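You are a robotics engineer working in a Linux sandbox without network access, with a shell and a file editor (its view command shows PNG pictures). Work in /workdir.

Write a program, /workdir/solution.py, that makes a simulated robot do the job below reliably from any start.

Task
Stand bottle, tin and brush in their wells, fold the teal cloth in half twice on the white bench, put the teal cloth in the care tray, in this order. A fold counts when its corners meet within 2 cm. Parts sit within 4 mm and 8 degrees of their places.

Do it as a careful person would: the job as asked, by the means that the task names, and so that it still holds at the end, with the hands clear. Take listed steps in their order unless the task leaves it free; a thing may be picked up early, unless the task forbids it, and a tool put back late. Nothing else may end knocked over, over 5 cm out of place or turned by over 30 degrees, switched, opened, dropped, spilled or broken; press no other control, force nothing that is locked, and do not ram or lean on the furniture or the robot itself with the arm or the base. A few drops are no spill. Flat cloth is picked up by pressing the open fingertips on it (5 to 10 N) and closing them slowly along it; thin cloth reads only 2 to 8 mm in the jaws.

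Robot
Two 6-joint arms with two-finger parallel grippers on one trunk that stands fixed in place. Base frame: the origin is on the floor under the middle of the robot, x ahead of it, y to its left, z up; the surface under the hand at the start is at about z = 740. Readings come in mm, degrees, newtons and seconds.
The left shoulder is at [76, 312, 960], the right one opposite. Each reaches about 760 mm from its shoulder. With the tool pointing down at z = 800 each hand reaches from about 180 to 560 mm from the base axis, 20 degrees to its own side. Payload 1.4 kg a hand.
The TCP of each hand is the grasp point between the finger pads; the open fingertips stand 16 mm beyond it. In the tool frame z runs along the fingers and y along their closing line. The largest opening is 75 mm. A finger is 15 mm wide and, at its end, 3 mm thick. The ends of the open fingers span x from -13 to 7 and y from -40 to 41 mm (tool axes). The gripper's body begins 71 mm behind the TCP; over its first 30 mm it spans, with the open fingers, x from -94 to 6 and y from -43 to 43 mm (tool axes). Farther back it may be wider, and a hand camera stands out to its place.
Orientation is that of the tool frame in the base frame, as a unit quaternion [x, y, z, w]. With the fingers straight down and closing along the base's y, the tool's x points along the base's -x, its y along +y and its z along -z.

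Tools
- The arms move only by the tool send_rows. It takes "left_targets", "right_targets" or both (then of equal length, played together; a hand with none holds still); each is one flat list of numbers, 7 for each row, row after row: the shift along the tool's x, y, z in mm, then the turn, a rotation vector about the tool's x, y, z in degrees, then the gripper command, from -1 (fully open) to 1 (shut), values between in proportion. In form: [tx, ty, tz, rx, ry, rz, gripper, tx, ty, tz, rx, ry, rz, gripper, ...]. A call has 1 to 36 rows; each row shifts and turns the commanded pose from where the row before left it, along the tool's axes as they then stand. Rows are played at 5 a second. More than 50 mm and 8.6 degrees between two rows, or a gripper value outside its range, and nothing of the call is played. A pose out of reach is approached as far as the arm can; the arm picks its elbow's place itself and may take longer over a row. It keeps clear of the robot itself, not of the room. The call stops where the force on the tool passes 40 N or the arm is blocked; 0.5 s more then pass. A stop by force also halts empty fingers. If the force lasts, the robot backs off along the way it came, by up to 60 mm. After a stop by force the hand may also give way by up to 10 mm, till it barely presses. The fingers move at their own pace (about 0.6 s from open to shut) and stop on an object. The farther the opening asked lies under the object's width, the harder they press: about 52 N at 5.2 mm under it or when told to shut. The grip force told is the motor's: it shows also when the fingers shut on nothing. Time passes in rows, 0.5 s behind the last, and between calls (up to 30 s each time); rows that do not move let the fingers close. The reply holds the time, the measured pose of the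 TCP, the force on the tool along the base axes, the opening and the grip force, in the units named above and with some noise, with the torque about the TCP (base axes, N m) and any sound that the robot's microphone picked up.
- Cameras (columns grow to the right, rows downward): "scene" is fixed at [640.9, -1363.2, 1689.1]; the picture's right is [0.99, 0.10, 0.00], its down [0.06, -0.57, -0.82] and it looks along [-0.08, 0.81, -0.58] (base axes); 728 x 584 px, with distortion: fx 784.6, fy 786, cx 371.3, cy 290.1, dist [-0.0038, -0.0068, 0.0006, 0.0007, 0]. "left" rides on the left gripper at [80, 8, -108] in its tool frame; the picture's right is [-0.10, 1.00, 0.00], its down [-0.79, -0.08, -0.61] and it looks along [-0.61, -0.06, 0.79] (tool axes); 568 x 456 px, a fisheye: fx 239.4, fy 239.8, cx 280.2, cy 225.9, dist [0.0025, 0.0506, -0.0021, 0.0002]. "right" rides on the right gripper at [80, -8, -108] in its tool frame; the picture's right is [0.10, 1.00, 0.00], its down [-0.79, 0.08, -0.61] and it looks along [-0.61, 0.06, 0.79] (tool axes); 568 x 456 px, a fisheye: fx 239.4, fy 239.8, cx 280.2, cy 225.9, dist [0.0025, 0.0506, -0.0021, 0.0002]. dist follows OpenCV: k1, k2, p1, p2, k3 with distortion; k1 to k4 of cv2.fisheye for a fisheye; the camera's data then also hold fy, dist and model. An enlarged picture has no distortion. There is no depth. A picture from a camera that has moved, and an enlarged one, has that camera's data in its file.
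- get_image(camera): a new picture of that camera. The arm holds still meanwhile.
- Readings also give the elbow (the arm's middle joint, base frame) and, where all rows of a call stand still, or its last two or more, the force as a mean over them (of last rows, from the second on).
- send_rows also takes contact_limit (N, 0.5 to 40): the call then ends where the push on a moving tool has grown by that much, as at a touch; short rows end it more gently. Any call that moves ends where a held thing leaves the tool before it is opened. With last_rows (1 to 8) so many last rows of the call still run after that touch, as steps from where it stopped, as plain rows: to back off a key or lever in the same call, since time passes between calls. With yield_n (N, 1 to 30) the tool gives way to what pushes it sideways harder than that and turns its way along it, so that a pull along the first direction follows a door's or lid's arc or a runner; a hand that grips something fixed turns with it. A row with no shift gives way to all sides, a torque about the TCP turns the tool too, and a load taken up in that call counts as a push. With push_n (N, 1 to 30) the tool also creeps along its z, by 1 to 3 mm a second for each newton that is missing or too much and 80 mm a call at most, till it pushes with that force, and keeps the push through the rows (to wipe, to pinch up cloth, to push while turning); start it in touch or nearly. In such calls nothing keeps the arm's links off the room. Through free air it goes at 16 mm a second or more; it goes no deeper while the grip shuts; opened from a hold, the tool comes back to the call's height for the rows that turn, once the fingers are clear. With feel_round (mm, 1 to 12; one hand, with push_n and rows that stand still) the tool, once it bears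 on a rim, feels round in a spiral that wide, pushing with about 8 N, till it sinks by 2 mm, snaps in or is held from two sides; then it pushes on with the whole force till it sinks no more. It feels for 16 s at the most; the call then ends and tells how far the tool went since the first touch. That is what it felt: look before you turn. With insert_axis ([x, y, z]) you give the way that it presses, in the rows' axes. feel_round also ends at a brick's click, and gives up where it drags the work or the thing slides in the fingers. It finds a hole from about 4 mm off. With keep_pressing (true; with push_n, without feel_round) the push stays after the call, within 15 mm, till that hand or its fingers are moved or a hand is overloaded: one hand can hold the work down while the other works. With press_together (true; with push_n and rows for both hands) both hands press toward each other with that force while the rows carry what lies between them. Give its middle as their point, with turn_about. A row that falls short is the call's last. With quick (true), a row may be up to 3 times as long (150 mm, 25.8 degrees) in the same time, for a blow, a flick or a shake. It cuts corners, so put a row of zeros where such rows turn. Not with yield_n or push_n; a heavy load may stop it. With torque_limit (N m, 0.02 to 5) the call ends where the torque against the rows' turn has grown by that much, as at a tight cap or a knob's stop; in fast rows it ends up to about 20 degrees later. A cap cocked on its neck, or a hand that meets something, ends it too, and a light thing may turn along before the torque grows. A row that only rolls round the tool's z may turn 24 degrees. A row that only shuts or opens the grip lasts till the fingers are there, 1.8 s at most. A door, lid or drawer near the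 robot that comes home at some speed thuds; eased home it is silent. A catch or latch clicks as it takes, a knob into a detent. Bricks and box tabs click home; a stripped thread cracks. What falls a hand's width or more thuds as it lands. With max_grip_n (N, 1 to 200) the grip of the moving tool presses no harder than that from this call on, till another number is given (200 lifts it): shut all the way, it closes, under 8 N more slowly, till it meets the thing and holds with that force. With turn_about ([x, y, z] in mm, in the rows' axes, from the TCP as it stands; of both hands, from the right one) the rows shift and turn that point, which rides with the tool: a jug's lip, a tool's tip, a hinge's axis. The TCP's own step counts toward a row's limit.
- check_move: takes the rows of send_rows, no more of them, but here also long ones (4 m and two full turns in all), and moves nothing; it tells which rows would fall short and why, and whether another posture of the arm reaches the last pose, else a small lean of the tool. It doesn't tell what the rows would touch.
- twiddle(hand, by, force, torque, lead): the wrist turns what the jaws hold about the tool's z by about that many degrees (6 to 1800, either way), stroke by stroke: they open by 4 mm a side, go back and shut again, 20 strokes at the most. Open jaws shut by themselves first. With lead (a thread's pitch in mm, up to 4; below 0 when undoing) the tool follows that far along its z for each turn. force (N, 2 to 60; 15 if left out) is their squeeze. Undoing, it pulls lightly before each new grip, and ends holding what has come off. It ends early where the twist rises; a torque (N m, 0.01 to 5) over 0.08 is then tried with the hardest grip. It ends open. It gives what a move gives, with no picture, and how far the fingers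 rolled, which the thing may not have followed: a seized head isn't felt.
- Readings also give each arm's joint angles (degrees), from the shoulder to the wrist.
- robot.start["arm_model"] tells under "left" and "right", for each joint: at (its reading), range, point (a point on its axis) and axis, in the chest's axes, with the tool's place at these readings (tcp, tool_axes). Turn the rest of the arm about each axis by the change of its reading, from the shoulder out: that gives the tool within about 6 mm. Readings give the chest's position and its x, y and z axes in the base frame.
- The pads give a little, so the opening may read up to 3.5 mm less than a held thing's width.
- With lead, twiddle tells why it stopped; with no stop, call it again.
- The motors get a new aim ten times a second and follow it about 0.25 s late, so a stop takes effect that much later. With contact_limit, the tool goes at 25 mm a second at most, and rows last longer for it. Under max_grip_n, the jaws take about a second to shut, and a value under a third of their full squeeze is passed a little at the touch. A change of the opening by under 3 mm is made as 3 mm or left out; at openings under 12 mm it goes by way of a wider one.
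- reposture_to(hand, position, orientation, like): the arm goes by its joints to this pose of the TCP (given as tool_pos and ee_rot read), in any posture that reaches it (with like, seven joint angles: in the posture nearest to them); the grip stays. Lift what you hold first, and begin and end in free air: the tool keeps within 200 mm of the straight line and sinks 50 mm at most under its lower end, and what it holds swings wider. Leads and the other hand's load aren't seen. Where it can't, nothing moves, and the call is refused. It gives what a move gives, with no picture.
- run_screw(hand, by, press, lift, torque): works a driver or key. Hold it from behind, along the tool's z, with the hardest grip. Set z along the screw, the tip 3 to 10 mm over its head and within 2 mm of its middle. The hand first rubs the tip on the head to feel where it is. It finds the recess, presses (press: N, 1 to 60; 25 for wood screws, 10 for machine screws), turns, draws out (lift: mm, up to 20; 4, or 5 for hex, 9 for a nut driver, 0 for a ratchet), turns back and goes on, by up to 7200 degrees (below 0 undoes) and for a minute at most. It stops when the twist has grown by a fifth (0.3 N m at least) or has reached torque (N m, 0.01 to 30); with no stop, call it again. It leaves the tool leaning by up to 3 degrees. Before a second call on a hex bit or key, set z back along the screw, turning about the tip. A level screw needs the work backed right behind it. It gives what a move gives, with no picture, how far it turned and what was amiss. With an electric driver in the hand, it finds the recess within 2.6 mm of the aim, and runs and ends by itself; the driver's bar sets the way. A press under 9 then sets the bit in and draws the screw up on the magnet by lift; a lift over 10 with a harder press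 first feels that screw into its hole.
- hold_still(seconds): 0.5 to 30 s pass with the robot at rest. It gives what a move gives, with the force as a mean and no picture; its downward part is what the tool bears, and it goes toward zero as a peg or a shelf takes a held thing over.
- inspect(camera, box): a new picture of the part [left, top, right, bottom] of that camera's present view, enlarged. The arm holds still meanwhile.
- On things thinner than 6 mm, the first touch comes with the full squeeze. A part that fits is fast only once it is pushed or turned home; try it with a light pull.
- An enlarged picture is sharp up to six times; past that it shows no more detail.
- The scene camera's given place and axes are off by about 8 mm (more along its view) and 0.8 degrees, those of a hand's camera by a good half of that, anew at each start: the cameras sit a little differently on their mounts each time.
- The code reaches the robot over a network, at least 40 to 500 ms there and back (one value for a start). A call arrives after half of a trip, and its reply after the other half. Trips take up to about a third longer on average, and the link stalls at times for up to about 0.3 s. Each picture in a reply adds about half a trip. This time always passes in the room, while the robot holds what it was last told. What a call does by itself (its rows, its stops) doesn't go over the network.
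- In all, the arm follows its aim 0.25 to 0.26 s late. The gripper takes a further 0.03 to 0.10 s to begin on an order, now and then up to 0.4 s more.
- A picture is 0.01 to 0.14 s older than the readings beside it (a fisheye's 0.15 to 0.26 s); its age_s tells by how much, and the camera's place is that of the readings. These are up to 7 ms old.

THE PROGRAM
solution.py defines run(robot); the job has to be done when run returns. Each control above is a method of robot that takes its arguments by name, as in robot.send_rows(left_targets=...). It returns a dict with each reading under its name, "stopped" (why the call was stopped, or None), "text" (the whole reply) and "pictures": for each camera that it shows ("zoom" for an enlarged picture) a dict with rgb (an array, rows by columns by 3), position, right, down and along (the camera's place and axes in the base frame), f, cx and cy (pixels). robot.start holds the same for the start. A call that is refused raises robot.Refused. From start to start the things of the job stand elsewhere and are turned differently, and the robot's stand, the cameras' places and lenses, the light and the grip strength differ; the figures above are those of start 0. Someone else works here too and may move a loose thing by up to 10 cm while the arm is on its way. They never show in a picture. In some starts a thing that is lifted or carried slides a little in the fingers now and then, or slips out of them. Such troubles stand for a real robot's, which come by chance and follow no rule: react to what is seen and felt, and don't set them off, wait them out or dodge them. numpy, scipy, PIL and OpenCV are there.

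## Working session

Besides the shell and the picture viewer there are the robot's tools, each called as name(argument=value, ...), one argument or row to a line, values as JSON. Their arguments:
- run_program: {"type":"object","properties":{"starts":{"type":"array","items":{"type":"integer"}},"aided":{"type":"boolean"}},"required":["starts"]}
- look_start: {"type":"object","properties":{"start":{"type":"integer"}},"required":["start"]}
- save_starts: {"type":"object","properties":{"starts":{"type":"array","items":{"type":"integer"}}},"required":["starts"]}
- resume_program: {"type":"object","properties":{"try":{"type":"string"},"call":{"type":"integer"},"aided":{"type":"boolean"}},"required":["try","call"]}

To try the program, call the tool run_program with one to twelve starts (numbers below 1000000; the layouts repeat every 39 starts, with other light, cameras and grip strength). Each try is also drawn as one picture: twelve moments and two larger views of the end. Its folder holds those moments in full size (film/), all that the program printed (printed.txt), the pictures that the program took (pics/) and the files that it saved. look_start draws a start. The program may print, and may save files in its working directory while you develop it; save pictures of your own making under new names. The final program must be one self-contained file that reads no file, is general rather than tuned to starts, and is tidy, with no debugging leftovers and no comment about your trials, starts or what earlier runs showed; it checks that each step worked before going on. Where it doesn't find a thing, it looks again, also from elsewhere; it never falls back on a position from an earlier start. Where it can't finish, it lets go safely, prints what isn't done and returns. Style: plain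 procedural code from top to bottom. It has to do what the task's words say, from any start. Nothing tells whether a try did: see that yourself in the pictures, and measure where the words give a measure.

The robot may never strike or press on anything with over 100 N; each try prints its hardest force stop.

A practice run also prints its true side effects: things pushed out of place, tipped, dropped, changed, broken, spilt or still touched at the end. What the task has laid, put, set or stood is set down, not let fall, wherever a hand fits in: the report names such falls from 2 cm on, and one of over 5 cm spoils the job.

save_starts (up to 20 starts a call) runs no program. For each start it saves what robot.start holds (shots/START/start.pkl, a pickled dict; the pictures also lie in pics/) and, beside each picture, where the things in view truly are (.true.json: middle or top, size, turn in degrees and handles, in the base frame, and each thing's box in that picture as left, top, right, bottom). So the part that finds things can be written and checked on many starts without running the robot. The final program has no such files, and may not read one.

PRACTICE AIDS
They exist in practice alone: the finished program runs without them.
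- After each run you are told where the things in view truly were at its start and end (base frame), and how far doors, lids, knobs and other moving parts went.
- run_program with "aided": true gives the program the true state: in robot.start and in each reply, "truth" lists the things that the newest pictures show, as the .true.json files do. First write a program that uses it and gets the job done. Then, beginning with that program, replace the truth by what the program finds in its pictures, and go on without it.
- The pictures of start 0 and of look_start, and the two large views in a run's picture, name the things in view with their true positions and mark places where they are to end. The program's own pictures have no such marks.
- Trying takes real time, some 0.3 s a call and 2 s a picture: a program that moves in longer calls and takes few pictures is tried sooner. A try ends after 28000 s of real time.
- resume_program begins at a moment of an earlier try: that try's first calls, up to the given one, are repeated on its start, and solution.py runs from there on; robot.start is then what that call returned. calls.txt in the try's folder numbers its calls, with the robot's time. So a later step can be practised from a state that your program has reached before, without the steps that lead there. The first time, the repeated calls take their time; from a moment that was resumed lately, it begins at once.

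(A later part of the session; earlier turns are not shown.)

View /workdir/dev/last.png

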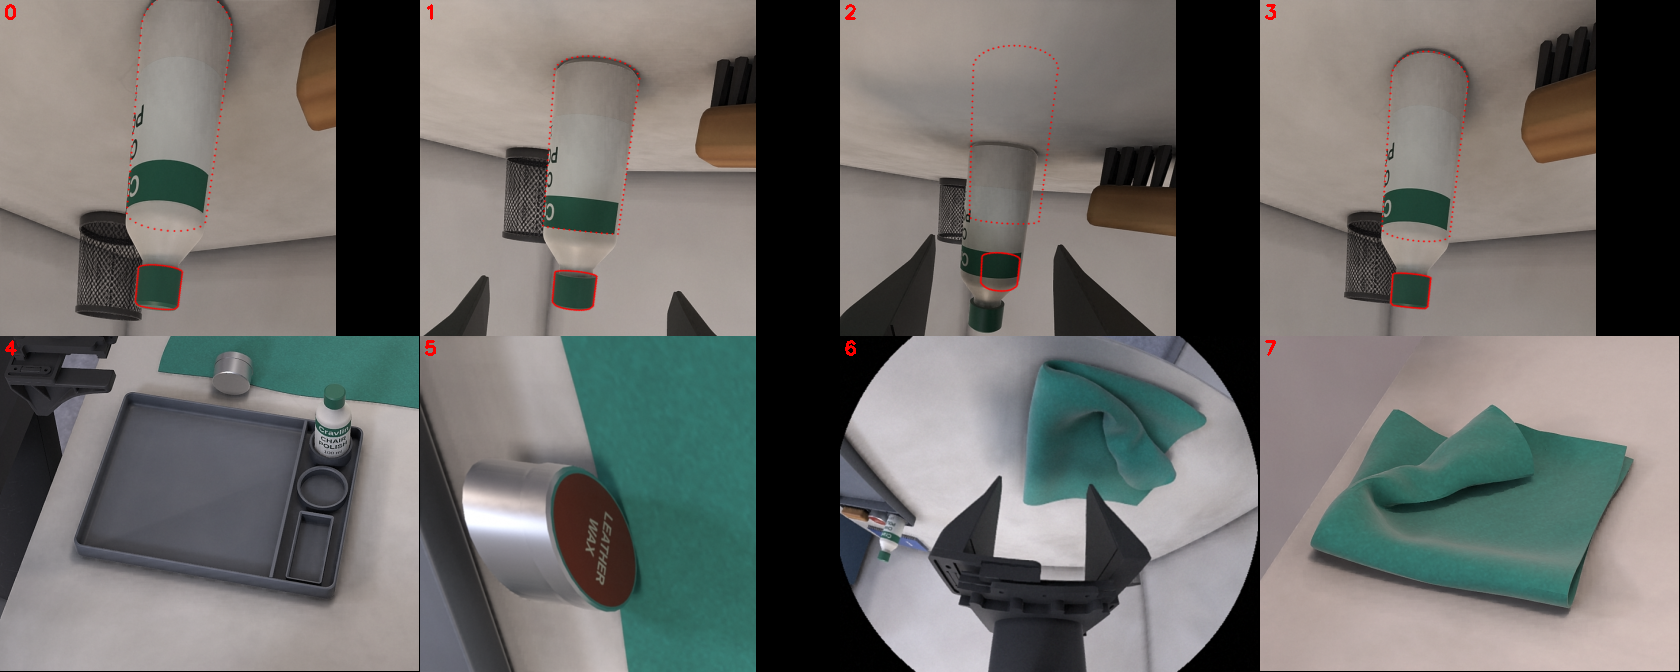

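```bash
cd /workdir; wc -l src/*.py; cat dev/mk.sh; cat dev/m20.py; cat src/a_kin.py src/b_move.py
```

```text
   155 src/a_kin.py
   170 src/b_move.py
   176 src/c_see.py
   376 src/d_survey.py
   238 src/e_plan.py
   238 src/e_things.py
   294 src/e_wells.py
   425 src/f_cloth.py
    43 src/g_run.py
   155 src/y_dev.py
  2270 total
#!/bin/bash
# dev build: parts + dev helpers + given main
cd /workdir; cat src/[a-x]_*.py src/y_dev.py "$@" > solution.py; python3 -m py_compile solution.py && wc -l solution.py


job = run


def run(robot):
    try:
        job(robot)
    finally:
        finish_dev()
"""Stows bottle, tin and brush in their wells, folds the cloth twice and lays it in the tray.

Lengths are in mm and angles in degrees. A pose is a pair (place, axes). Poses are planned where they
truly are; a model of each arm's errors, fitted from its camera's pictures, turns them into readings.
"""
import cv2
import numpy as np
from scipy.ndimage import gaussian_filter1d
from scipy.optimize import least_squares
from scipy.spatial import cKDTree
from scipy.spatial.transform import Rotation as Rot

SIDES = ('left', 'right')
SIGN = {'left': 1.0, 'right': -1.0}
UP = np.array([0.0, 0.0, 1.0])
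BENCH = 740.0
S = {}


# ---------------------------------------------------------------- geometry and arms

def rotv(v):
    return cv2.Rodrigues(np.radians(np.asarray(v, float)))[0]


def vec_of(R):
    return Rot.from_matrix(R).as_rotvec(degrees=True)


def norm(v):
    return np.linalg.norm(v, axis=-1)


def unit(v):
    return np.asarray(v, float) / np.maximum(norm(v), 1e-9)[..., None]


def wrap(a, period=360.0):
    return (a + period / 2) % period - period / 2


def heading(v):
    return np.degrees(np.arctan2(v[1], v[0]))


def along(a):
    return np.array([np.cos(np.radians(a)), np.sin(np.radians(a)), 0.0])


def at(p, z):
    return np.array([p[0], p[1], z], float)


def tool(yaw, pitch=0.0, roll=0.0):
    """Axes of a hand that points down with its back toward yaw, its tips swung that way by pitch and leftward by roll."""
    return rotv([0, 0, yaw]) @ rotv([roll, 0, 0]) @ rotv([0, -pitch, 0]) @ np.diag([-1.0, 1.0, -1.0])


def arm_base(side):
    return np.array([60.0, 300.0 * SIGN[side], 960.0])


def joints_for(side, p, R):
    """Joint angles that put the TCP at p with axes R, and their least distance from a limit."""
    z = R[:, 2]
    w = p - 166.4 * z - 44.0 * R[:, 0] - arm_base(side)
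    psi = heading(w)
    out, across = along(psi), along(psi + 90)
    pitch = np.arctan2(z @ out, -z[2])
    swing = np.degrees(np.arcsin(np.clip(z @ across, -1, 1)))
    r = w @ out - 74.05 * np.sin(pitch) - 20.0
    h = w[2] + 74.05 * np.cos(pitch)
    c = (r * r + h * h - 264.0 ** 2 - 252.2 ** 2) / (2 * 264.0 * 252.2)
    bend = np.arccos(np.clip(c, -1, 1))
    lean = np.degrees(np.arctan2(r, h) - np.arctan2(252.2 * np.sin(bend), 264.0 + 252.2 * np.cos(bend)))
    elbow = np.degrees(bend) + 13.77
    wrist = 180 - np.degrees(pitch) - lean - elbow
    x0 = -(out * np.cos(pitch) + UP * np.sin(pitch))
    spin = np.degrees(np.arctan2(-x0 @ R[:, 1], x0 @ R[:, 0]))
    s = SIGN[side]
    stretch = (np.degrees(bend) - 12) / 2 - 100 * max(c - 1, 0)
    room = min(118 - lean, lean + 88, 175 - elbow, stretch, 88 - abs(wrist), 88 - abs(swing), 118 - abs(spin), 130 - abs(psi))
    return np.array([-s * psi, lean, elbow, wrist, 90 + s * swing, -s * spin]), room


def links(side, q):
    """Places of shoulder, elbow, wrist and the hand's pivot at these joint angles."""
    out = along(-SIGN[side] * q[0])
    a = np.radians([q[1], q[1] + q[2] - 13.77, q[1] + q[2] + q[3]])
    steps = np.array([264.0, 252.2, 74.05])[:, None] * (np.sin(a)[:, None] * out + np.cos(a)[:, None] * UP)
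    return arm_base(side) + 20 * out + np.vstack([np.zeros(3), np.cumsum(steps, 0)])


def pose_for(side, q):
    s = SIGN[side]
    R = tool(-s * q[0], 180 - q[1] - q[2] - q[3]) @ rotv([-s * (q[4] - 90), 0, 0]) @ rotv([0, 0, -s * q[5]])
    return links(side, q)[3] + 166.4 * R[:, 2] + 44.0 * R[:, 0], R


# The errors of an arm: shift of its base (3), offsets of its joints (6), sag of its wrist (1),
# shift and turn of its camera on the mount (6). ERROR_SPREAD is what to expect of each.
ERROR_SPREAD = np.array([15, 8, 5, 1, 0.8, 0.8, 3, 2, 2.5, 0.5, 4, 4, 4, 0.4, 0.4, 0.4])


def joint_errors(q, errors):
    d = errors[3:9].copy()
    d[3] += (0.4 + errors[9]) * np.sin(np.radians(q[1] + q[2] + q[3]))
    return d


def true_pose(side, pose, errors=None):
    """Where the hand is when it reads this pose."""
    errors = S['errors'][side] if errors is None else errors
    q = joints_for(side, *pose)[0]
    p0, R0 = pose_for(side, q)
    p1, R1 = pose_for(side, q + joint_errors(q, errors))
    return pose[0] + p1 - p0 + errors[:3], R1 @ R0.T @ pose[1]


def reading_for(side, pose):
    """What the hand reads when it is at this pose."""
    errors = S['errors'][side]
    p = pose[0] - errors[:3]
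    q = joints_for(side, p, pose[1])[0]
    p0, R0 = pose_for(side, q)
    p1, R1 = pose_for(side, q - joint_errors(q, errors))
    return p + p1 - p0, R1 @ R0.T @ pose[1]


# Outermost points of fingers, gripper body and camera in the tool frame.
HULL = np.array([[x, y, z] for x, half, z in ((6, 41, 16), (-9, 41, 16), (7, 64, -52), (-62, 64, -52), (-94, 44, -62),
                                              (72, 26, -110), (95, 26, -124)) for y in (-half, half)], float)


def off_body(side, pose):
    """How far a hand that reads this pose keeps off the robot's stand and the arm's base, beyond what the robot allows."""
    points = HULL @ pose[1].T + pose[0]
    d = points[:, ::2] - [150.0, 850.0]
    return min((norm(np.maximum(d, 0)) + np.minimum(d.max(1), 0)).min(), norm((points - arm_base(side))[:, :2]).min() - 55) - 16


def room_at(side, pose):
    """How far the joints stay from their limits, and the hand from the robot, at this pose; below zero it is out of reach."""
    told = reading_for(side, pose)
    return min(joints_for(side, pose[0] - S['errors'][side][:3], pose[1])[1] + 3, joints_for(side, *told)[1], 3 + off_body(side, told))


def leaned(side, pose, room=4.0, most=60):
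    """The pose with the fingertips swung away from the arm's base by no more than its reach asks."""
    across = along(heading(pose[0] - arm_base(side)) + 90)
    for lean in range(0, most + 1, 2):
        R = rotv(-across * lean) @ pose[1]
        if room_at(side, (pose[0], R)) >= room:
            break
    return pose[0], R


# ---------------------------------------------------------------- moving

def note(reply):
    if 'left_tool_pos' in reply:
        S['last'] = reply
    return reply


def reading(side):
    r = S['last']
    return np.array(r[side + '_tool_pos'], float), Rot.from_quat(r[side + '_ee_rot']).as_matrix()


def where(side):
    return true_pose(side, reading(side))


def width(side):
    return S['last'][side + '_gripper_width']


def force(side):
    return np.array(S['last'][side + '_contact_force'], float)


def grip_for(opening):
    return float(np.clip(1 - opening / 37.5, -1, 1))


def begin(robot):
    S.clear()
    note(robot.start)
    S['errors'] = {s: np.zeros(16) for s in SIDES}
    S['sightings'] = {s: [] for s in SIDES}
    S['tips'] = {s: [] for s in SIDES}
    S['things'], S['seated'] = {}, []
    S['aim'] = {s: reading(s) for s in SIDES}
    S['grip'] = {s: grip_for(width(s)) if S['last'][s + '_grasp_force'] < 3 else 1.0 for s in SIDES}


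def play(robot, paths, **options):
    """Plays rows (reading's place, axes, grip) on one hand or both. Gives why they ended early, or None."""
    n = max(len(rows) for rows in paths.values())
    paths = {s: rows + rows[-1:] * (n - len(rows)) for s, rows in paths.items()}
    for first in range(0, n, 36):
        targets = {}
        for s, rows in paths.items():
            p, R = S['aim'][s]
            flat = []
            for p1, R1, g in rows[first:first + 36]:
                flat += [*(R.T @ (p1 - p)), *vec_of(R.T @ R1), g]
                p, R = p1, R1
            targets[s + '_targets'] = [round(float(x), 4) for x in flat]
            S['aim'][s], S['grip'][s] = (p, R), g
        why = note(robot.send_rows(**targets, **options))['stopped']
        log_play(paths, options)  #DEV
        if not why and 'push_n' not in options and any(norm(reading(s)[0] - S['aim'][s][0]) > 30 for s in paths):
            why = 'fell short'
        if why or 'push_n' in options:
            take_up(paths)
        if why:
            return why
    return None


def take_up(sides, share=1.0):
    """Draws what the hands are believed to be told toward what they read."""
    for s in sides:
        (p, R), (p1, R1) = S['aim'][s], reading(s)
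        S['aim'][s] = p + share * (p1 - p), R @ rotv(share * vec_of(R.T @ R1))


def row_count(a, b, step, turn):
    return max(norm(b[0] - a[0]) / step, norm(vec_of(a[1].T @ b[1])) / turn)


def swing(side, a, b):
    """The most that a joint of shoulder or elbow turns between two poses."""
    return np.abs(joints_for(side, *b)[0] - joints_for(side, *a)[0])[:3].max()


def straight(a, b, n):
    v = vec_of(a[1].T @ b[1])
    return [(a[0] + (b[0] - a[0]) * k / n, a[1] @ rotv(v * k / n)) for k in range(1, n + 1)]


def by_joints(side, a, b, step, turn):
    qa, qb = joints_for(side, *a)[0], joints_for(side, *b)[0]
    fine = [pose_for(side, qa + (qb - qa) * k / 30) for k in range(31)]
    n = max(1, int(np.ceil(30 * max(row_count(u, v, step, turn) for u, v in zip(fine, fine[1:])))))
    return [pose_for(side, qa + (qb - qa) * k / n) for k in range(1, n + 1)]


def move(robot, goals, step=25.0, turn=7.0, opening=None, **options):
    """Takes the hands on straight lines through their poses, in step with each other, and evenly to an opening if one is given."""
    goals = {s: [reading_for(s, pose) for pose in (g if isinstance(g, list) else [g])] for s, g in goals.items()}
    here = {s: S['aim'][s] for s in goals}
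    paths = {s: [] for s in goals}
    for k in range(max(len(g) for g in goals.values())):
        there = {s: g[min(k, len(g) - 1)] for s, g in goals.items()}
        n = max(1, int(np.ceil(max(max(row_count(here[s], there[s], step, turn), swing(s, here[s], there[s]) / 6) for s in goals))))
        for s in goals:
            paths[s] += [(*pose, S['grip'][s]) for pose in straight(here[s], there[s], n)]
        here = there
    if opening is not None:
        paths = {s: [(p, R, g + (grip_for(opening) - g) * k / len(rows)) for k, (p, R, g) in enumerate(rows, 1)] for s, rows in paths.items()}
    return play(robot, paths, **options)


def travel(robot, goals, step=40.0, turn=8.0):
    """Takes the hands through free air by their joints, never much below the lower end of a leg."""
    paths = {}
    for s, g in goals.items():
        here, paths[s] = S['aim'][s], []
        for pose in g if isinstance(g, list) else [g]:
            there = reading_for(s, pose)
            floor = min(here[0][2], there[0][2])
            for p, R in by_joints(s, here, there, 0.9 * step, turn)[:-1]:
                for z in np.arange(floor, p[2], -5.0):
                    if joints_for(s, at(p, z), R)[1] > 0:
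                        p = at(p, z)
                        break
                paths[s].append((p, R))
            paths[s].append(there)
            here = there
        rows, here = [], S['aim'][s]
        for pose in paths[s]:
            rows += straight(here, pose, max(1, int(np.ceil(row_count(here, pose, 49.0, 8.5)))))
            here = pose
        paths[s] = [(*pose, S['grip'][s]) for pose in rows]
    why = play(robot, paths)
    take_up(goals, 0.3)
    return why


def nudge(robot, shifts, step=10.0, **options):
    """Shifts the hands by so much from what they were last told."""
    n = max(1, int(np.ceil(max(norm(d) for d in shifts.values()) / step)))
    paths = {s: [(S['aim'][s][0] + d * k / n, S['aim'][s][1], S['grip'][s]) for k in range(1, n + 1)] for s, d in shifts.items()}
    return play(robot, paths, **options)


def correct(robot, goals, gain=1.0, step=10.0):
    """Tells the hands to go as far as they truly are from their poses."""
    paths = {}
    for s, pose in goals.items():
        (p, R), (p1, R1), here = reading_for(s, pose), reading(s), S['aim'][s]
        there = here[0] + gain * (p - p1), rotv(gain * vec_of(R @ R1.T)) @ here[1]
        paths[s] = [(*x, S['grip'][s]) for x in straight(here, there, 1 + int(row_count(here, there, step, 4.0)))]
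    return play(robot, paths)


def settle(robot, goals, within=0.8, tries=4):
    """Corrects the hands till they have truly got to their poses."""
    for _ in range(tries):
        off = {s: pose for s, pose in goals.items() if row_count(where(s), pose, within, within) > 1}
        if not off or correct(robot, off, 0.85):
            break


def set_grip(robot, sides, opening, rows=1, **options):
    g = grip_for(opening)
    paths = {s: [(*S['aim'][s], S['grip'][s] + (g - S['grip'][s]) * k / rows) for k in range(1, rows + 1)] for s in sides}
    return play(robot, paths, **options)


def wait(robot, sides, rows=1, **options):
    return play(robot, {s: [(*S['aim'][s], S['grip'][s])] * rows for s in sides}, **options)
```

View /workdir/dev/last.png

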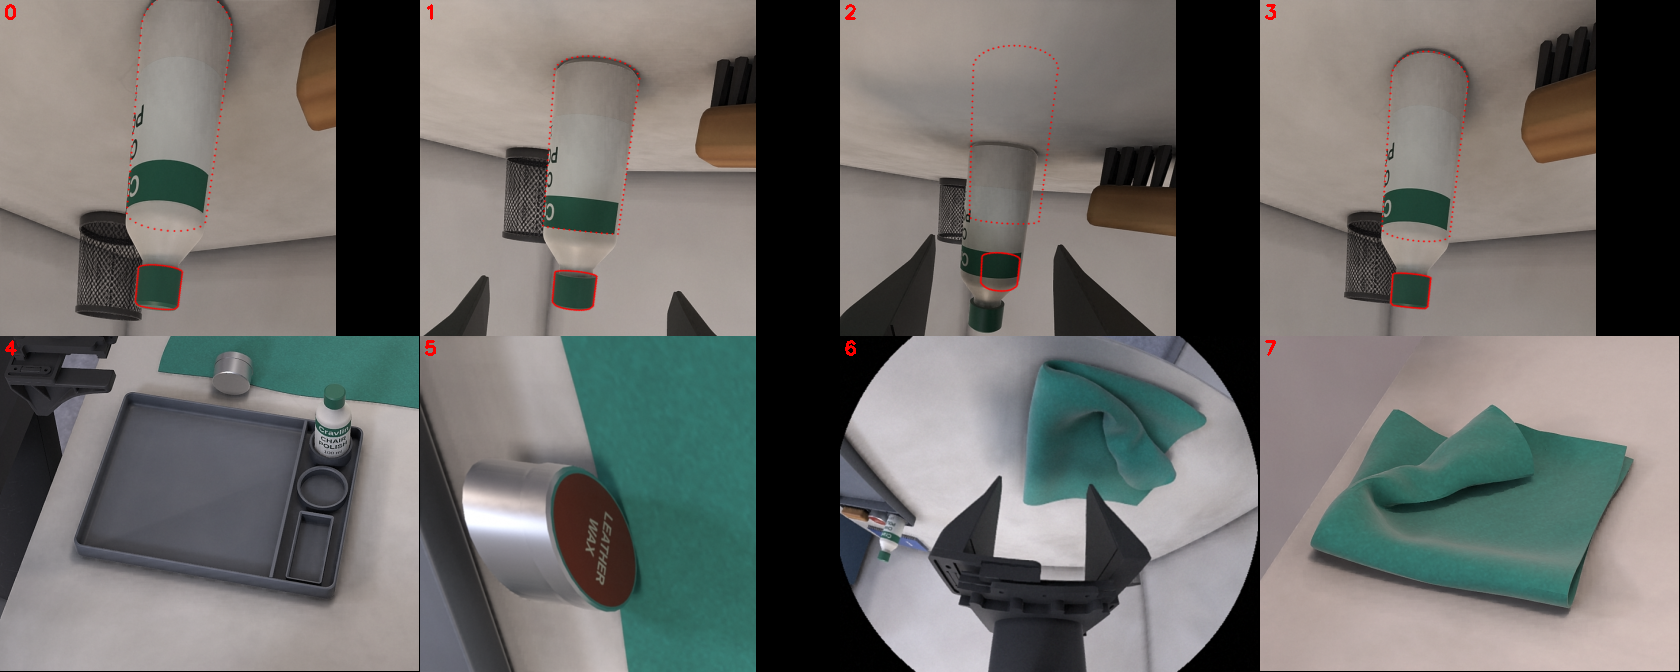

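```bash
cd /workdir; cat src/c_see.py src/d_survey.py
```

```text
# ---------------------------------------------------------------- cameras and edges

def axes_of(cam):
    return np.array([cam['right'], cam['down'], cam['along']])


def placed(cam, position, axes):
    return {**cam, 'position': position, 'right': axes[0], 'down': axes[1], 'along': axes[2]}


def moved(cam, x):
    """The camera shifted by x[:3] and turned by x[3:6]."""
    return placed(cam, cam['position'] + x[:3], axes_of(cam) @ rotv(x[3:6]).T)


def project(cam, points):
    d = (np.asarray(points, float) - cam['position']) @ axes_of(cam).T
    if cam.get('model') == 'fisheye':
        rho = np.maximum(norm(d[..., :2]), 1e-9)
        t = np.arctan2(rho, d[..., 2])
        xy = d[..., :2] * (t * np.polyval([*cam['dist'][::-1], 1], t * t) / rho)[..., None]
    else:
        xy = d[..., :2] / np.maximum(d[..., 2:], 1.0)
        if cam.get('dist') is not None:
            k1, k2, p1, p2, k3 = cam['dist']
            x, y = np.clip(xy[..., 0], -1, 1), np.clip(xy[..., 1], -1, 1)
            r2 = x * x + y * y
            g = r2 * (k1 + r2 * (k2 + r2 * k3))
            xy = xy + np.stack([x * g + 2 * p1 * x * y + p2 * (r2 + 2 * x * x), y * g + p1 * (r2 + 2 * y * y) + 2 * p2 * x * y], -1)
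    return xy * [cam['f'], cam.get('fy', cam['f'])] + [cam['cx'], cam['cy']]


def rays(cam, uv):
    xy = (np.asarray(uv, float) - [cam['cx'], cam['cy']]) / [cam['f'], cam.get('fy', cam['f'])]
    if cam.get('model') == 'fisheye':
        rho = np.maximum(norm(xy), 1e-9)
        t = rho
        for _ in range(12):
            t = (t + rho / np.polyval([*cam['dist'][::-1], 1], t * t)) / 2
        d = np.concatenate([xy * (np.sin(t) / rho)[..., None], np.cos(t)[..., None]], -1)
    else:
        if cam.get('dist') is not None:
            xy = cv2.undistortPoints(xy.reshape(-1, 1, 2), np.eye(3), np.asarray(cam['dist'], float)).reshape(xy.shape)
        d = np.concatenate([xy, np.ones_like(xy[..., :1])], -1)
    return unit(d @ axes_of(cam))


def on_level(cam, uv, z):
    d = rays(cam, uv)
    return cam['position'] + d * ((z - cam['position'][2]) / np.minimum(d[..., 2:], -0.02))


def in_view(cam, uv, margin=4):
    h, w = cam['rgb'].shape[:2]
    ok = (uv[..., 0] > margin) & (uv[..., 0] < w - 1 - margin) & (uv[..., 1] > margin) & (uv[..., 1] < h - 1 - margin)
    return ok & (norm(uv - [cam['cx'], cam['cy']]) < 272) if cam.get('model') == 'fisheye' else ok


def sample(image, uv):
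    uv = np.asarray(uv, np.float32)
    flat = uv.ndim == 2
    uv = uv[:, None] if flat else uv
    out = cv2.remap(image, uv[..., 0].copy(), uv[..., 1].copy(), cv2.INTER_LINEAR)
    return out[:, 0] if flat else out


def level_grid(centre, half, res):
    """Points on the level of centre; columns run along x and rows along y."""
    gx, gy = np.meshgrid(np.arange(-half[0], half[0] + res / 2, res), np.arange(-half[1], half[1] + res / 2, res))
    return np.stack([gx, gy, 0 * gx], -1) + centre


def white_of(cam):
    """The colour of the bench in a picture."""
    if 'white' not in cam:
        some = cv2.GaussianBlur(cam['rgb'], (0, 0), 0.8)[::4, ::4].reshape(-1, 3).astype(np.float32)
        pale = some[some.min(1) > 0.68 * some.max(1)]
        pale = pale if len(pale) > 50 else some
        light = pale.sum(1)
        cam['white'] = np.maximum(np.median(pale[(light >= np.percentile(light, 85)) & (light <= np.percentile(light, 98))], 0), 1)
    return cam['white']


def colours(cam):
    """The picture with the white of the bench scaled to one."""
    if 'colours' not in cam:
        cam['colours'] = cv2.GaussianBlur(cam['rgb'].astype(np.float32), (0, 0), 0.8) / white_of(cam)
    return cam['colours']


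def tealness(c):
    r, g, b = c[..., 0], c[..., 1], c[..., 2]
    return np.minimum(g - r, 2 * (g - b) + 0.4 * g) / (g + 0.1)


def steepest(cam, image, uv, n, reach, either=False):
    """Looks from pixels along their normals for the steepest rise of image. Gives the pixels found and the rises."""
    steps = np.arange(-reach - 3, reach + 3.1, 0.5)
    rise = 2 * gaussian_filter1d(sample(image, uv[:, None] + steps[None, :, None] * n[:, None]), 2, axis=1, order=1)
    rise = np.abs(rise) if either else rise
    k, i = np.argmax(rise[:, 6:-6], 1) + 6, np.arange(len(uv))
    a, b, c = rise[i, k - 1], rise[i, k], rise[i, k + 1]
    hits = uv + (steps[k] + 0.25 * np.clip((a - c) / np.minimum(a - 2 * b + c, -1e-9), -1, 1))[:, None] * n
    return hits, b * (in_view(cam, hits) & (b >= a) & (b >= c))


def edge_search(cam, image, points, tangents, inward, reach):
    """Looks across a model's edges for the steepest rise of image inward. Gives pixels, their normals and the rises."""
    uv = project(cam, points)
    t = unit(project(cam, points + tangents) - uv)
    n = np.stack([-t[:, 1], t[:, 0]], -1)
    n *= np.where(np.sum((project(cam, points + inward) - uv) * n, 1) < 0, -1, 1)[:, None]
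    hits, rise = steepest(cam, image, uv, n, reach)
    return hits, n, rise


def rounded_box(hx, hy, r, step):
    """Points round a level rectangle with round corners, and their inward normals."""
    points, inward = [], []
    for k, (sx, sy) in enumerate([(1, 1), (-1, 1), (-1, -1), (1, -1)]):
        centre = np.array([sx * (hx - r), sy * (hy - r), 0.0])
        for a in np.linspace(0, 90, max(2, int(1.6 * r / step)), endpoint=False):
            points.append(centre + r * along(90 * k + a))
            inward.append(-along(90 * k + a))
        for s in np.arange(0, 2 * ((hy if k % 2 else hx) - r), step):
            points.append(centre + r * along(90 * k + 90) + s * along(90 * k + 180))
            inward.append(-along(90 * k + 90))
    return np.array(points), np.array(inward)


def as_mounted(side, cam, pose, errors):
    """The hand's camera where it truly is, from where it is told to be with the hand reading pose."""
    p, R = true_pose(side, pose, errors)
    turn = R @ pose[1].T
    return placed(cam, p + turn @ (cam['position'] - pose[0]) + R @ errors[10:13], axes_of(cam) @ (rotv(R @ errors[13:16]) @ turn).T)


def picture(robot, name, box=None):
    """A new picture of a camera, or of a part of its view, with the camera where it truly is."""
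    if box is None:
        told = note(robot.get_image(camera=name))['pictures'][name]
    else:
        told = note(robot.inspect(camera=name, box=box))['pictures']['zoom']
    told = {k: np.asarray(v, float) if k in ('position', 'right', 'down', 'along') else v for k, v in told.items()}
    if name == 'scene':
        cam = moved(told, S.get('scene_error', np.zeros(6)))
    else:
        cam = as_mounted(name, told, reading(name), S['errors'][name])
        cam.update(side=name, reading=reading(name), hand=where(name), opening=width(name))
    cam['told'] = {k: v for k, v in told.items() if k != 'rgb'}
    if box is None:
        S[name + '_view'] = cam
    elif name != 'scene':
        cam['white'] = white_of(S[name + '_view'])
    log_picture(name, cam)  #DEV
    return cam


def close_up(robot, name, points):
    """An enlarged picture that takes in these points."""
    cam = S[name + '_view']
    if name != 'scene':
        cam = as_mounted(name, cam['told'], cam['reading'], S['errors'][name])
        p, R = true_pose(name, S[name + '_view']['reading'])
        points = (np.asarray(points) - where(name)[0]) @ where(name)[1] @ R.T + p
    h, w = S[name + '_view']['rgb'].shape[:2]
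    uv = project(cam, points)
    low = np.clip(uv.min(0) - 4, 0, [w - 41, h - 41])
    high = np.clip(uv.max(0) + 4, low + 40, [w - 1, h - 1])
    return picture(robot, name, [int(low[0]), int(low[1]), int(high[0]), int(high[1])])


def around(centre, half, height=0.0):
    return np.array([[sx * half, sy * half, z] for sx in (-1, 1) for sy in (-1, 1) for z in (0, height)]) + centre


# ---------------------------------------------------------------- the cloth and the tray in pictures

CLOTH_SIDE = 343.0
CLOTH_LEVEL = BENCH + 1.5
TRAY_HALF = (145.0, 111.0)
TRAY_FLOOR = BENCH + 4.0
# For each well: its middle along and across the tray, its rim's height over the bench, its outer half sizes and corner radius.
WELLS = {'bottle': (110.0, 81.5, 24.0, 25.0, 25.0, 25.0),
         'tin': (110.0, 23.5, 17.0, 29.0, 29.0, 29.0),
         'brush': (110.0, -58.0, 18.0, 19.4, 44.4, 2.5)}


def in_tray(tray, points):
    """Points given along, across and over the tray (x, y, yaw), in the base frame."""
    return np.asarray(points, float) @ rotv([0, 0, tray[2]]).T + at(tray, BENCH)


def tray_edges():
    """Points on the tray's top edge and on the wells' rims, their inward normals, and which belong to rims."""
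    points, inward = rounded_box(*TRAY_HALF, 12.0, 5.0)
    parts = [(points + 23.0 * UP, inward, np.zeros(len(points), bool))]
    for x, y, z, hx, hy, r in WELLS.values():
        points, inward = rounded_box(hx, hy, r, 3.0)
        parts.append((points + [x, y, z], inward, np.ones(len(points), bool)))
    return [np.concatenate(column) for column in zip(*parts)]


def tray_hits(cam, tray, reach, rims=True):
    """The tray's edges as found in a picture: model points, pixels and normals."""
    local, inward, rim = tray_edges()
    points, inward = in_tray(tray, local), inward @ rotv([0, 0, tray[2]]).T
    tangents = np.cross(inward, UP)
    light = colours(cam).mean(2)
    hits, n, rise = edge_search(cam, -light, points, tangents, inward, reach)
    ok = ~rim & (rise > 0.04) & (np.sum(unit(cam['position'] - points) * inward, 1) > 0.1)
    ok &= (sample(light, hits - 3 * n) > 0.5) & (sample(light, hits + 3 * n) < 0.7)
    if rims:
        rim_hits, rim_n, rise = edge_search(cam, light, points, tangents, inward, reach)
        hits[rim], n[rim] = rim_hits[rim], rim_n[rim]
        ok |= rim & (rise > 0.012) & (sample(light, rim_hits + 3 * rim_n) < 0.8)
    ok &= ~behind_hand(cam, hits)
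    return local[ok], hits[ok], n[ok], rim[ok]


def spot_tray(cam):
    """The tray as the grey rectangle with bench all round it: x, y and yaw, or None."""
    res = 4.0
    grid = level_grid(np.array([520.0, 0.0, BENCH + 14]), (480, 760), res)
    c = sample(colours(cam), project(cam, grid))
    light, teal = c.mean(2), tealness(c) > 0.2
    grey = (light > 0.08) & (light < 0.62) & (np.ptp(c, axis=2) < 0.45 * c.max(2)) & ~teal
    bench = (light > 0.62) | teal
    patch = level_grid(np.zeros(3), (220, 220), res)
    best = (0.0, None)
    for yaw in range(-90, 90, 5):
        d = np.max(np.abs(patch @ rotv([0, 0, yaw]))[..., :2] - TRAY_HALF, axis=2)
        inside, ring = (d < -4).astype(np.float32), ((d > 6) & (d < 34)).astype(np.float32)
        score = cv2.filter2D(grey.astype(np.float32), -1, inside / inside.sum(), borderType=cv2.BORDER_CONSTANT)
        score *= cv2.filter2D(bench.astype(np.float32), -1, ring / ring.sum(), borderType=cv2.BORDER_CONSTANT)
        k = np.unravel_index(np.argmax(score), score.shape)
        if score[k] > best[0]:
            best = score[k], np.array([*grid[k][:2], yaw])
    return best[1] if best[0] > 0.5 else None


def fit_tray(cam, tray, reaches):
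    """The tray's place fitted to its edges, and how many points on the wells' rims agree with it."""
    start, agree = np.array(tray, float), 0
    for reach in reaches:
        local, hits, n, rim = tray_hits(cam, tray, reach, rims=reach < 6)
        if len(local) < 20:
            return tray, 0
        fit = least_squares(lambda x: np.r_[np.sum((project(cam, in_tray(x, local)) - hits) * n, 1), (x - start) / 20],
                            tray, loss='cauchy', f_scale=max(0.7, reach / 5))
        tray, agree = fit.x, int(np.sum(rim & (np.abs(fit.fun[:-3]) < 1.5)))
    return tray, agree


def cloth_mask(cam):
    """The largest teal patch of a picture."""
    mask = cv2.morphologyEx((tealness(colours(cam)) > 0.22).astype(np.uint8), cv2.MORPH_OPEN, np.ones((3, 3)))
    count, labels, stats, _ = cv2.connectedComponentsWithStats(mask)
    return labels == 1 + np.argmax(stats[1:, cv2.CC_STAT_AREA]) if count > 1 else mask > 0


def cloth_rim(cam, step=2.0):
    """Evenly spaced points counterclockwise round the cloth as seen, and which of them lie against bare bench."""
    contours = cv2.findContours(cloth_mask(cam).astype(np.uint8), cv2.RETR_EXTERNAL, cv2.CHAIN_APPROX_NONE)[0]
    if not contours or max(len(c) for c in contours) < 60:
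        return np.zeros((0, 3)), np.zeros(0, bool)
    uv = gaussian_filter1d(max(contours, key=len)[:, 0].astype(float), 1.2, axis=0, mode='wrap')
    points = on_level(cam, uv, CLOTH_LEVEL)
    if cv2.contourArea(points[:, :2].astype(np.float32), True) < 0:
        points = points[::-1]
    run = np.r_[0, np.cumsum(norm(np.diff(points, axis=0)))]
    marks = np.linspace(0, run[-1], int(np.clip(run[-1] / step, 20, 3000)), endpoint=False)
    points = np.stack([np.interp(marks, run, points[:, i]) for i in range(3)], -1)
    hits, n, ok = cloth_hits(cam, points, rim_tangents(points), 3)
    return np.where(ok[:, None], on_level(cam, hits, CLOTH_LEVEL), points), ok


def rim_tangents(points):
    return unit(np.roll(points, -2, 0) - np.roll(points, 2, 0))


def cloth_hits(cam, points, tangents, reach):
    c = colours(cam)
    hits, n, rise = edge_search(cam, -c[..., 0], points, tangents, np.cross(UP, tangents), reach)
    inner, outer = sample(c, hits + 4 * n), sample(c, hits - 4 * n)
    return hits, n, (rise > 0.03) & (tealness(inner) > 0.2) & (tealness(outer) < 0.12) & (outer[:, 0] > 0.42)


def rim_corner(points, ok, toward):
    """The cloth's corner that stands out most in this direction, and whether both its edges are in plain view."""
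    k = int(np.argmax(points @ toward))
    lines, seen = [], True
    for sense in (-1, 1):
        span = (k + sense * np.arange(2, 11)) % len(points)
        mid = points[span, :2].mean(0)
        normal = np.linalg.svd(points[span, :2] - mid)[2][1]
        lines.append([*normal, normal @ mid])
        seen &= bool(ok[span].mean() > 0.6)
    lines = np.array(lines)
    if abs(np.linalg.det(lines[:, :2])) > 0.5:
        corner = at(np.linalg.solve(lines[:, :2], lines[:, 2]), CLOTH_LEVEL)
        if norm(corner - points[k]) < 6:
            return corner, seen
    return points[k], False


def rim_corners(points, ok):
    """The four corners (near left, near right, far right, far left) and which of them are in plain view."""
    yaw = wrap(cv2.minAreaRect(points[:, :2].astype(np.float32))[2], 90)
    found = [rim_corner(points, ok, along(yaw + a)) for a in (135, -135, -45, 45)]
    return np.array([f[0] for f in found]), np.array([f[1] for f in found])


def side_lengths(corners):
    return norm(corners - np.roll(corners, -1, 0))


def hides(side, pose, points):
    """How far the arm keeps off the scene camera's lines of sight to these points."""
    eye = S['scene_view']['position']
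    joints = np.vstack([links(side, joints_for(side, *pose)[0]), pose[0]])
    body = np.concatenate([np.linspace(a, b, 6) for a, b in zip(joints, joints[1:])]) - eye
    return norm(np.cross(body[:, None], unit(points - eye)[None])).min() - 60


def park_pose(side, points, rank=0):
    """A pose high over the near edge of the bench at which the arm hides the least of these points, or the next best."""
    poses = [(at(arm_base(side) + r * along(-SIGN[side] * a), 1000.0), tool(-SIGN[side] * a, 8))
             for r in (190, 260) for a in ((0, -25, 25) if side == 'left' else (0, -25, -50, -75, 25))]
    poses.sort(key=lambda pose: 0.01 * (abs(pose[0][1] - arm_base(side)[1]) - pose[0][0]) - min(hides(side, pose, points), 30))
    return poses[rank]


def bench_points(half=(240, 480), step=60.0):
    return level_grid(np.array([520.0, 30.0, BENCH]), half, step).reshape(-1, 3)


def park(robot, sides, points=None, rank=0):
    poses = {s: park_pose(s, bench_points() if points is None else points, rank) for s in sides}
    ways = {s: [over(s, where(s)), pose] if where(s)[0][2] < SAFE - 15 else [pose] for s, pose in poses.items()
            if row_count(where(s), pose, 20.0, 10.0) > 1}
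    if ways:
        travel(robot, ways)


def survey(robot):
    """Finds the tray and the open cloth, and rights the scene camera by their sizes. Gives whether it did."""
    cam = picture(robot, 'scene')
    rim, ok = cloth_rim(cam)
    if len(rim) < 300:
        return False
    cloth_cam = close_up(robot, 'scene', np.r_[rim + [15, 15, 0], rim - [15, 15, 0]])
    corners, seen = rim_corners(*cloth_rim(cloth_cam))
    whole = seen & np.roll(seen, -1)
    if not whole.any() or np.abs(side_lengths(corners) - CLOTH_SIDE).max() > 50:
        return False
    corner_pixels = project(cloth_cam, corners)

    def cloth_misfit(x):
        lengths = side_lengths(on_level(moved(cloth_cam['told'], x), corner_pixels, CLOTH_LEVEL))
        return np.r_[whole * (lengths - CLOTH_SIDE) / 1.2, x[:3] / 8, x[3:6] / 0.5]
    x = least_squares(cloth_misfit, np.zeros(6), loss='soft_l1').x
    S['scene_view'] = moved({**cam, **cam['told']}, x)
    tray = spot_tray(S['scene_view'])
    if tray is None:
        return False
    tray_cam = close_up(robot, 'scene', around(at(tray, BENCH), 180, 24))
    fits = [fit_tray(moved({**tray_cam, **tray_cam['told']}, x), tray + [0, 0, turn], (40, 24, 12, 8, 5, 3)) for turn in (0, 90, 180, -90)]
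    tray, agree = max(fits, key=lambda f: f[1])
    if agree < 30:
        return False
    x = np.r_[x, tray]
    for reach in (5, 3):
        local, hits, n, _ = tray_hits(moved({**tray_cam, **tray_cam['told']}, x), x[6:], reach)
        x = least_squares(lambda x: np.r_[cloth_misfit(x), np.sum((project(moved(tray_cam['told'], x), in_tray(x[6:], local)) - hits) * n, 1) / 2],
                          x, loss='soft_l1').x
    log('survey', agree, x, cloth_misfit(x)[:4])  #DEV
    S['scene_error'], S['tray'] = x[:6], np.array([*x[6:8], wrap(x[8])])
    S['scene_view'] = moved({**cam, **cam['told']}, x)
    rim, ok = cloth_rim(moved({**cloth_cam, **cloth_cam['told']}, x))
    S['corners'] = rim_corners(rim, ok)[0]
    ok &= cKDTree(S['corners']).query(rim)[0] > 7
    S['outline'] = rim[ok], rim_tangents(rim)[ok]
    return True


# ---------------------------------------------------------------- fitting the errors of the arms

FINGERTIPS = np.array([[5.5, -39.15, 16.0], [5.5, 40.35, 16.0]])


def finger_points(opening):
    """Corner points of each finger in the tool frame."""
    shape = np.array([[6, 0, 16], [6, 3.5, 16], [-9, 0, 16], [-9, 3.5, 16], [7, 0, 0], [7, 9, 0], [-20, 0, -2], [-20, 9, -2],
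                      [7, 0, -58], [7, 27, -52], [-62, 0, -58], [-62, 27, -52]], float)
    return [(shape + [0, opening / 2, 0]) * [1, sense, 1] for sense in (-1, 1)]


def hand_mask(cam):
    """The part of a hand's picture that the hand itself may cover."""
    if 'hand_mask' not in cam:
        mask = np.zeros(cam['rgb'].shape[:2], np.uint8)
        p, R = cam['hand']
        body = np.array([[x, y, z] for x in (-94, 7) for y in (-46, 46) for z in (-58, -100)], float)
        for part in (*finger_points(cam['opening']), body):
            edges = (part[:, None, None] + (part[None, :, None] - part[:, None, None]) * np.linspace(0, 1, 6)[:, None]).reshape(-1, 3)
            edges = edges[(edges @ R.T + p - cam['position']) @ cam['along'] > 10]
            cv2.fillConvexPoly(mask, cv2.convexHull(np.round(project(cam, edges @ R.T + p)).astype(np.int32)), 1)
        size = 2 * int(cam['f'] / 100) + 1
        cam['hand_mask'] = cv2.dilate(mask, np.ones((size, size)))
    return cam['hand_mask']


def behind_hand(cam, uv):
    return sample(hand_mask(cam), uv) > 0 if 'hand' in cam else np.zeros(len(uv), bool)


def spot_fingertip(cam, guess):
    """The pixel of the point of a dark finger that stands up into the picture near guess, or None."""
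    uv = np.stack(np.meshgrid(np.arange(-30, 30, 0.25), np.arange(-34, 34, 0.25)), -1) + guess
    light = cv2.GaussianBlur(cam['rgb'].max(2).astype(np.float32), (0, 0), 0.6)
    patch = cv2.remap(light, uv[..., 0].astype(np.float32), uv[..., 1].astype(np.float32), cv2.INTER_CUBIC)
    dark, bright = np.percentile(patch[-30:], 8), np.median(patch[:100])
    labels = cv2.connectedComponents((patch < (dark + bright) / 2).astype(np.uint8))[1]
    if bright < 2.2 * dark or not labels[-1].any():
        return None
    finger = labels == np.bincount(labels[-1][labels[-1] > 0]).argmax()
    top = np.nonzero(finger.any(1))[0][0]
    if not (8 < top < 225 and 18 < finger[top + 12].sum() < 34 and 42 < finger[top + 40].sum() < 60):
        return None
    return np.array([uv[top + 6][finger[top + 6], 0].mean(), uv[top, 0, 1]])


def sight(cam, rough):
    """The camera's pose from the cloth's outline and the tray in its picture, with its weight; None where they don't show."""
    points, tangents = S['outline']
    spread = np.array([25, 25, 15, 4, 4, 4.0])
    x = np.zeros(6)
    if rough:
        rim, ok = cloth_rim(cam, 8.0)
        if ok.sum() < 30:
            return None
        uv, tree = project(cam, rim[ok]), cKDTree(points)
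        for scale in (25, 8, 3):
            x = least_squares(lambda x: np.r_[tree.query(on_level(moved(cam, x), uv, CLOTH_LEVEL))[0], x / spread],
                              x, loss='cauchy', f_scale=scale, x_scale=spread, diff_step=None, max_nfev=40).x
    for reach in (8, 4, 2):
        now = moved(cam, x)
        hits, n, ok = cloth_hits(now, points[::2], tangents[::2], reach)
        model, hits, n = points[::2][ok], hits[ok], n[ok]
        if reach < 8:
            now['hand_mask'] = hand_mask(cam)
            local, more, more_n, _ = tray_hits(now, S['tray'], reach, rims=False)
            model, hits, n = np.r_[model, in_tray(S['tray'], local)], np.r_[hits, more], np.r_[n, more_n]
        if len(model) < 70:
            return None
        fit = least_squares(lambda x: np.r_[np.sum((project(moved(cam, x), model) - hits) * n, 1), x / spread],
                            x, loss='cauchy', f_scale=max(0.5, reach / 5))
        x = fit.x
    if np.median(np.abs(fit.fun[:-6])) > 0.45:
        return None
    doubt = np.linalg.inv(fit.jac.T @ fit.jac) * 1.5 + np.diag([0.9, 0.9, 0.9, 0.17, 0.17, 0.17]) ** 2
    seen = moved(cam, x)
    return seen['position'], axes_of(seen), np.linalg.inv(np.linalg.cholesky(doubt))


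def learn(cam):
    """Adds what a hand's picture tells of that arm's errors and fits them anew. Gives the picture with the camera righted."""
    side = cam['side']
    if cam['opening'] > 74:
        p, R = cam['reading']
        for tip in FINGERTIPS:
            uv = spot_fingertip(cam, project(cam['told'], p + R @ tip))
            if uv is not None:
                S['tips'][side].append((tip, rays(cam['told'], uv) @ axes_of(cam['told']).T))
    seen = sight(cam, len(S['sightings'][side]) < 3) if 'outline' in S else None
    if seen:
        S['sightings'][side].append((cam['told'], cam['reading'], *seen))

    def misfit(errors):
        out = [errors / ERROR_SPREAD]
        for told, pose, position, axes, weight in S['sightings'][side]:
            model = as_mounted(side, told, pose, errors)
            out.append(weight @ np.r_[position - model['position'], vec_of(axes.T @ axes_of(model))])
        mounted = as_mounted(side, cam['told'], cam['reading'], errors)
        p, R = true_pose(side, cam['reading'], errors)
        out += [(unit(axes_of(mounted) @ (p + R @ tip - mounted['position'])) - ray)[:2] / 0.004 for tip, ray in S['tips'][side][:12]]
        return np.concatenate(out)
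    S['errors'][side] = least_squares(misfit, S['errors'][side], loss='soft_l1', f_scale=2.0, x_scale=ERROR_SPREAD, max_nfev=12).x
    righted = as_mounted(side, {**cam, **cam['told']}, cam['reading'], S['errors'][side])
    righted.pop('hand_mask', None)
    righted['hand'] = true_pose(side, cam['reading'])
    log_learn(cam, righted, seen)  #DEV
    return righted


def calibrate(robot, side):
    """Looks at the cloth from several postures of one arm. Gives whether enough of them told where the hand is."""
    middle, s = S['corners'].mean(0), SIGN[side]
    far = at(S['tray'], 0) + [40, 40, 0] if side == 'right' else middle + [20, 230, 0]
    views = [(middle + [-110, 110 * s, 0], -25 * s, 0), (middle + [-70, -20 * s, 0], -10 * s, 30),
             (middle + [-130, 170 * s, 0], -95 * s, 0), (far, -50 * s, 15), (middle + [-120, 30 * s, 0], 45 * s, 0)]
    for place, yaw, pitch in views:
        travel(robot, {side: leaned(side, (at(place, BENCH + 175), tool(yaw, pitch)), 8)})
        wait(robot, [side])
        learn(picture(robot, side))
    return len(S['sightings'][side]) >= 3


def find_tray(robot):
    """Finds the tray anew in the scene camera's view. Gives whether it did."""
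    for rank in range(3):
        park(robot, SIDES, around(at(S['tray'], BENCH), 130), rank)
        guess = S['tray']
        if rank:
            guess = spot_tray(picture(robot, 'scene'))
            if guess is None:
                continue
            guess[2] = S['tray'][2] + wrap(guess[2] - S['tray'][2], 180)
        cam = close_up(robot, 'scene', around(at(guess, BENCH), 180, 24))
        tray = fit_tray(cam, guess, (24, 12, 8, 5, 3) if rank else (12, 8, 5, 3))[0]
        local, hits, n, rim = tray_hits(cam, tray, 3)
        fits = np.abs(np.sum((project(cam, in_tray(tray, local)) - hits) * n, 1)) < 1.5
        log('find_tray', rank, tray, np.sum(fits & ~rim), np.sum(fits & rim))  #DEV
        if np.sum(fits) > 70:
            S['tray'] = tray
            return True
    return False


def cloth_in_place(robot):
    """Whether the cloth's outline still lies where the survey saw it."""
    points, tangents = S['outline']
    return cloth_hits(close_up(robot, 'scene', points), points, tangents, 3)[2].mean() > 0.6


def get_bearings(robot):
    """Surveys the bench and fits the errors of both arms. Gives whether it did."""
    picture(robot, 'scene')
    for rank in range(4):
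        park(robot, SIDES, rank=rank)
        if survey(robot):
            S['sightings'] = {s: [] for s in SIDES}
            told = []
            for side in SIDES:
                told.append(calibrate(robot, side))
                park(robot, [side], rank=rank)
            if all(told) and cloth_in_place(robot):
                return True
    return False
```

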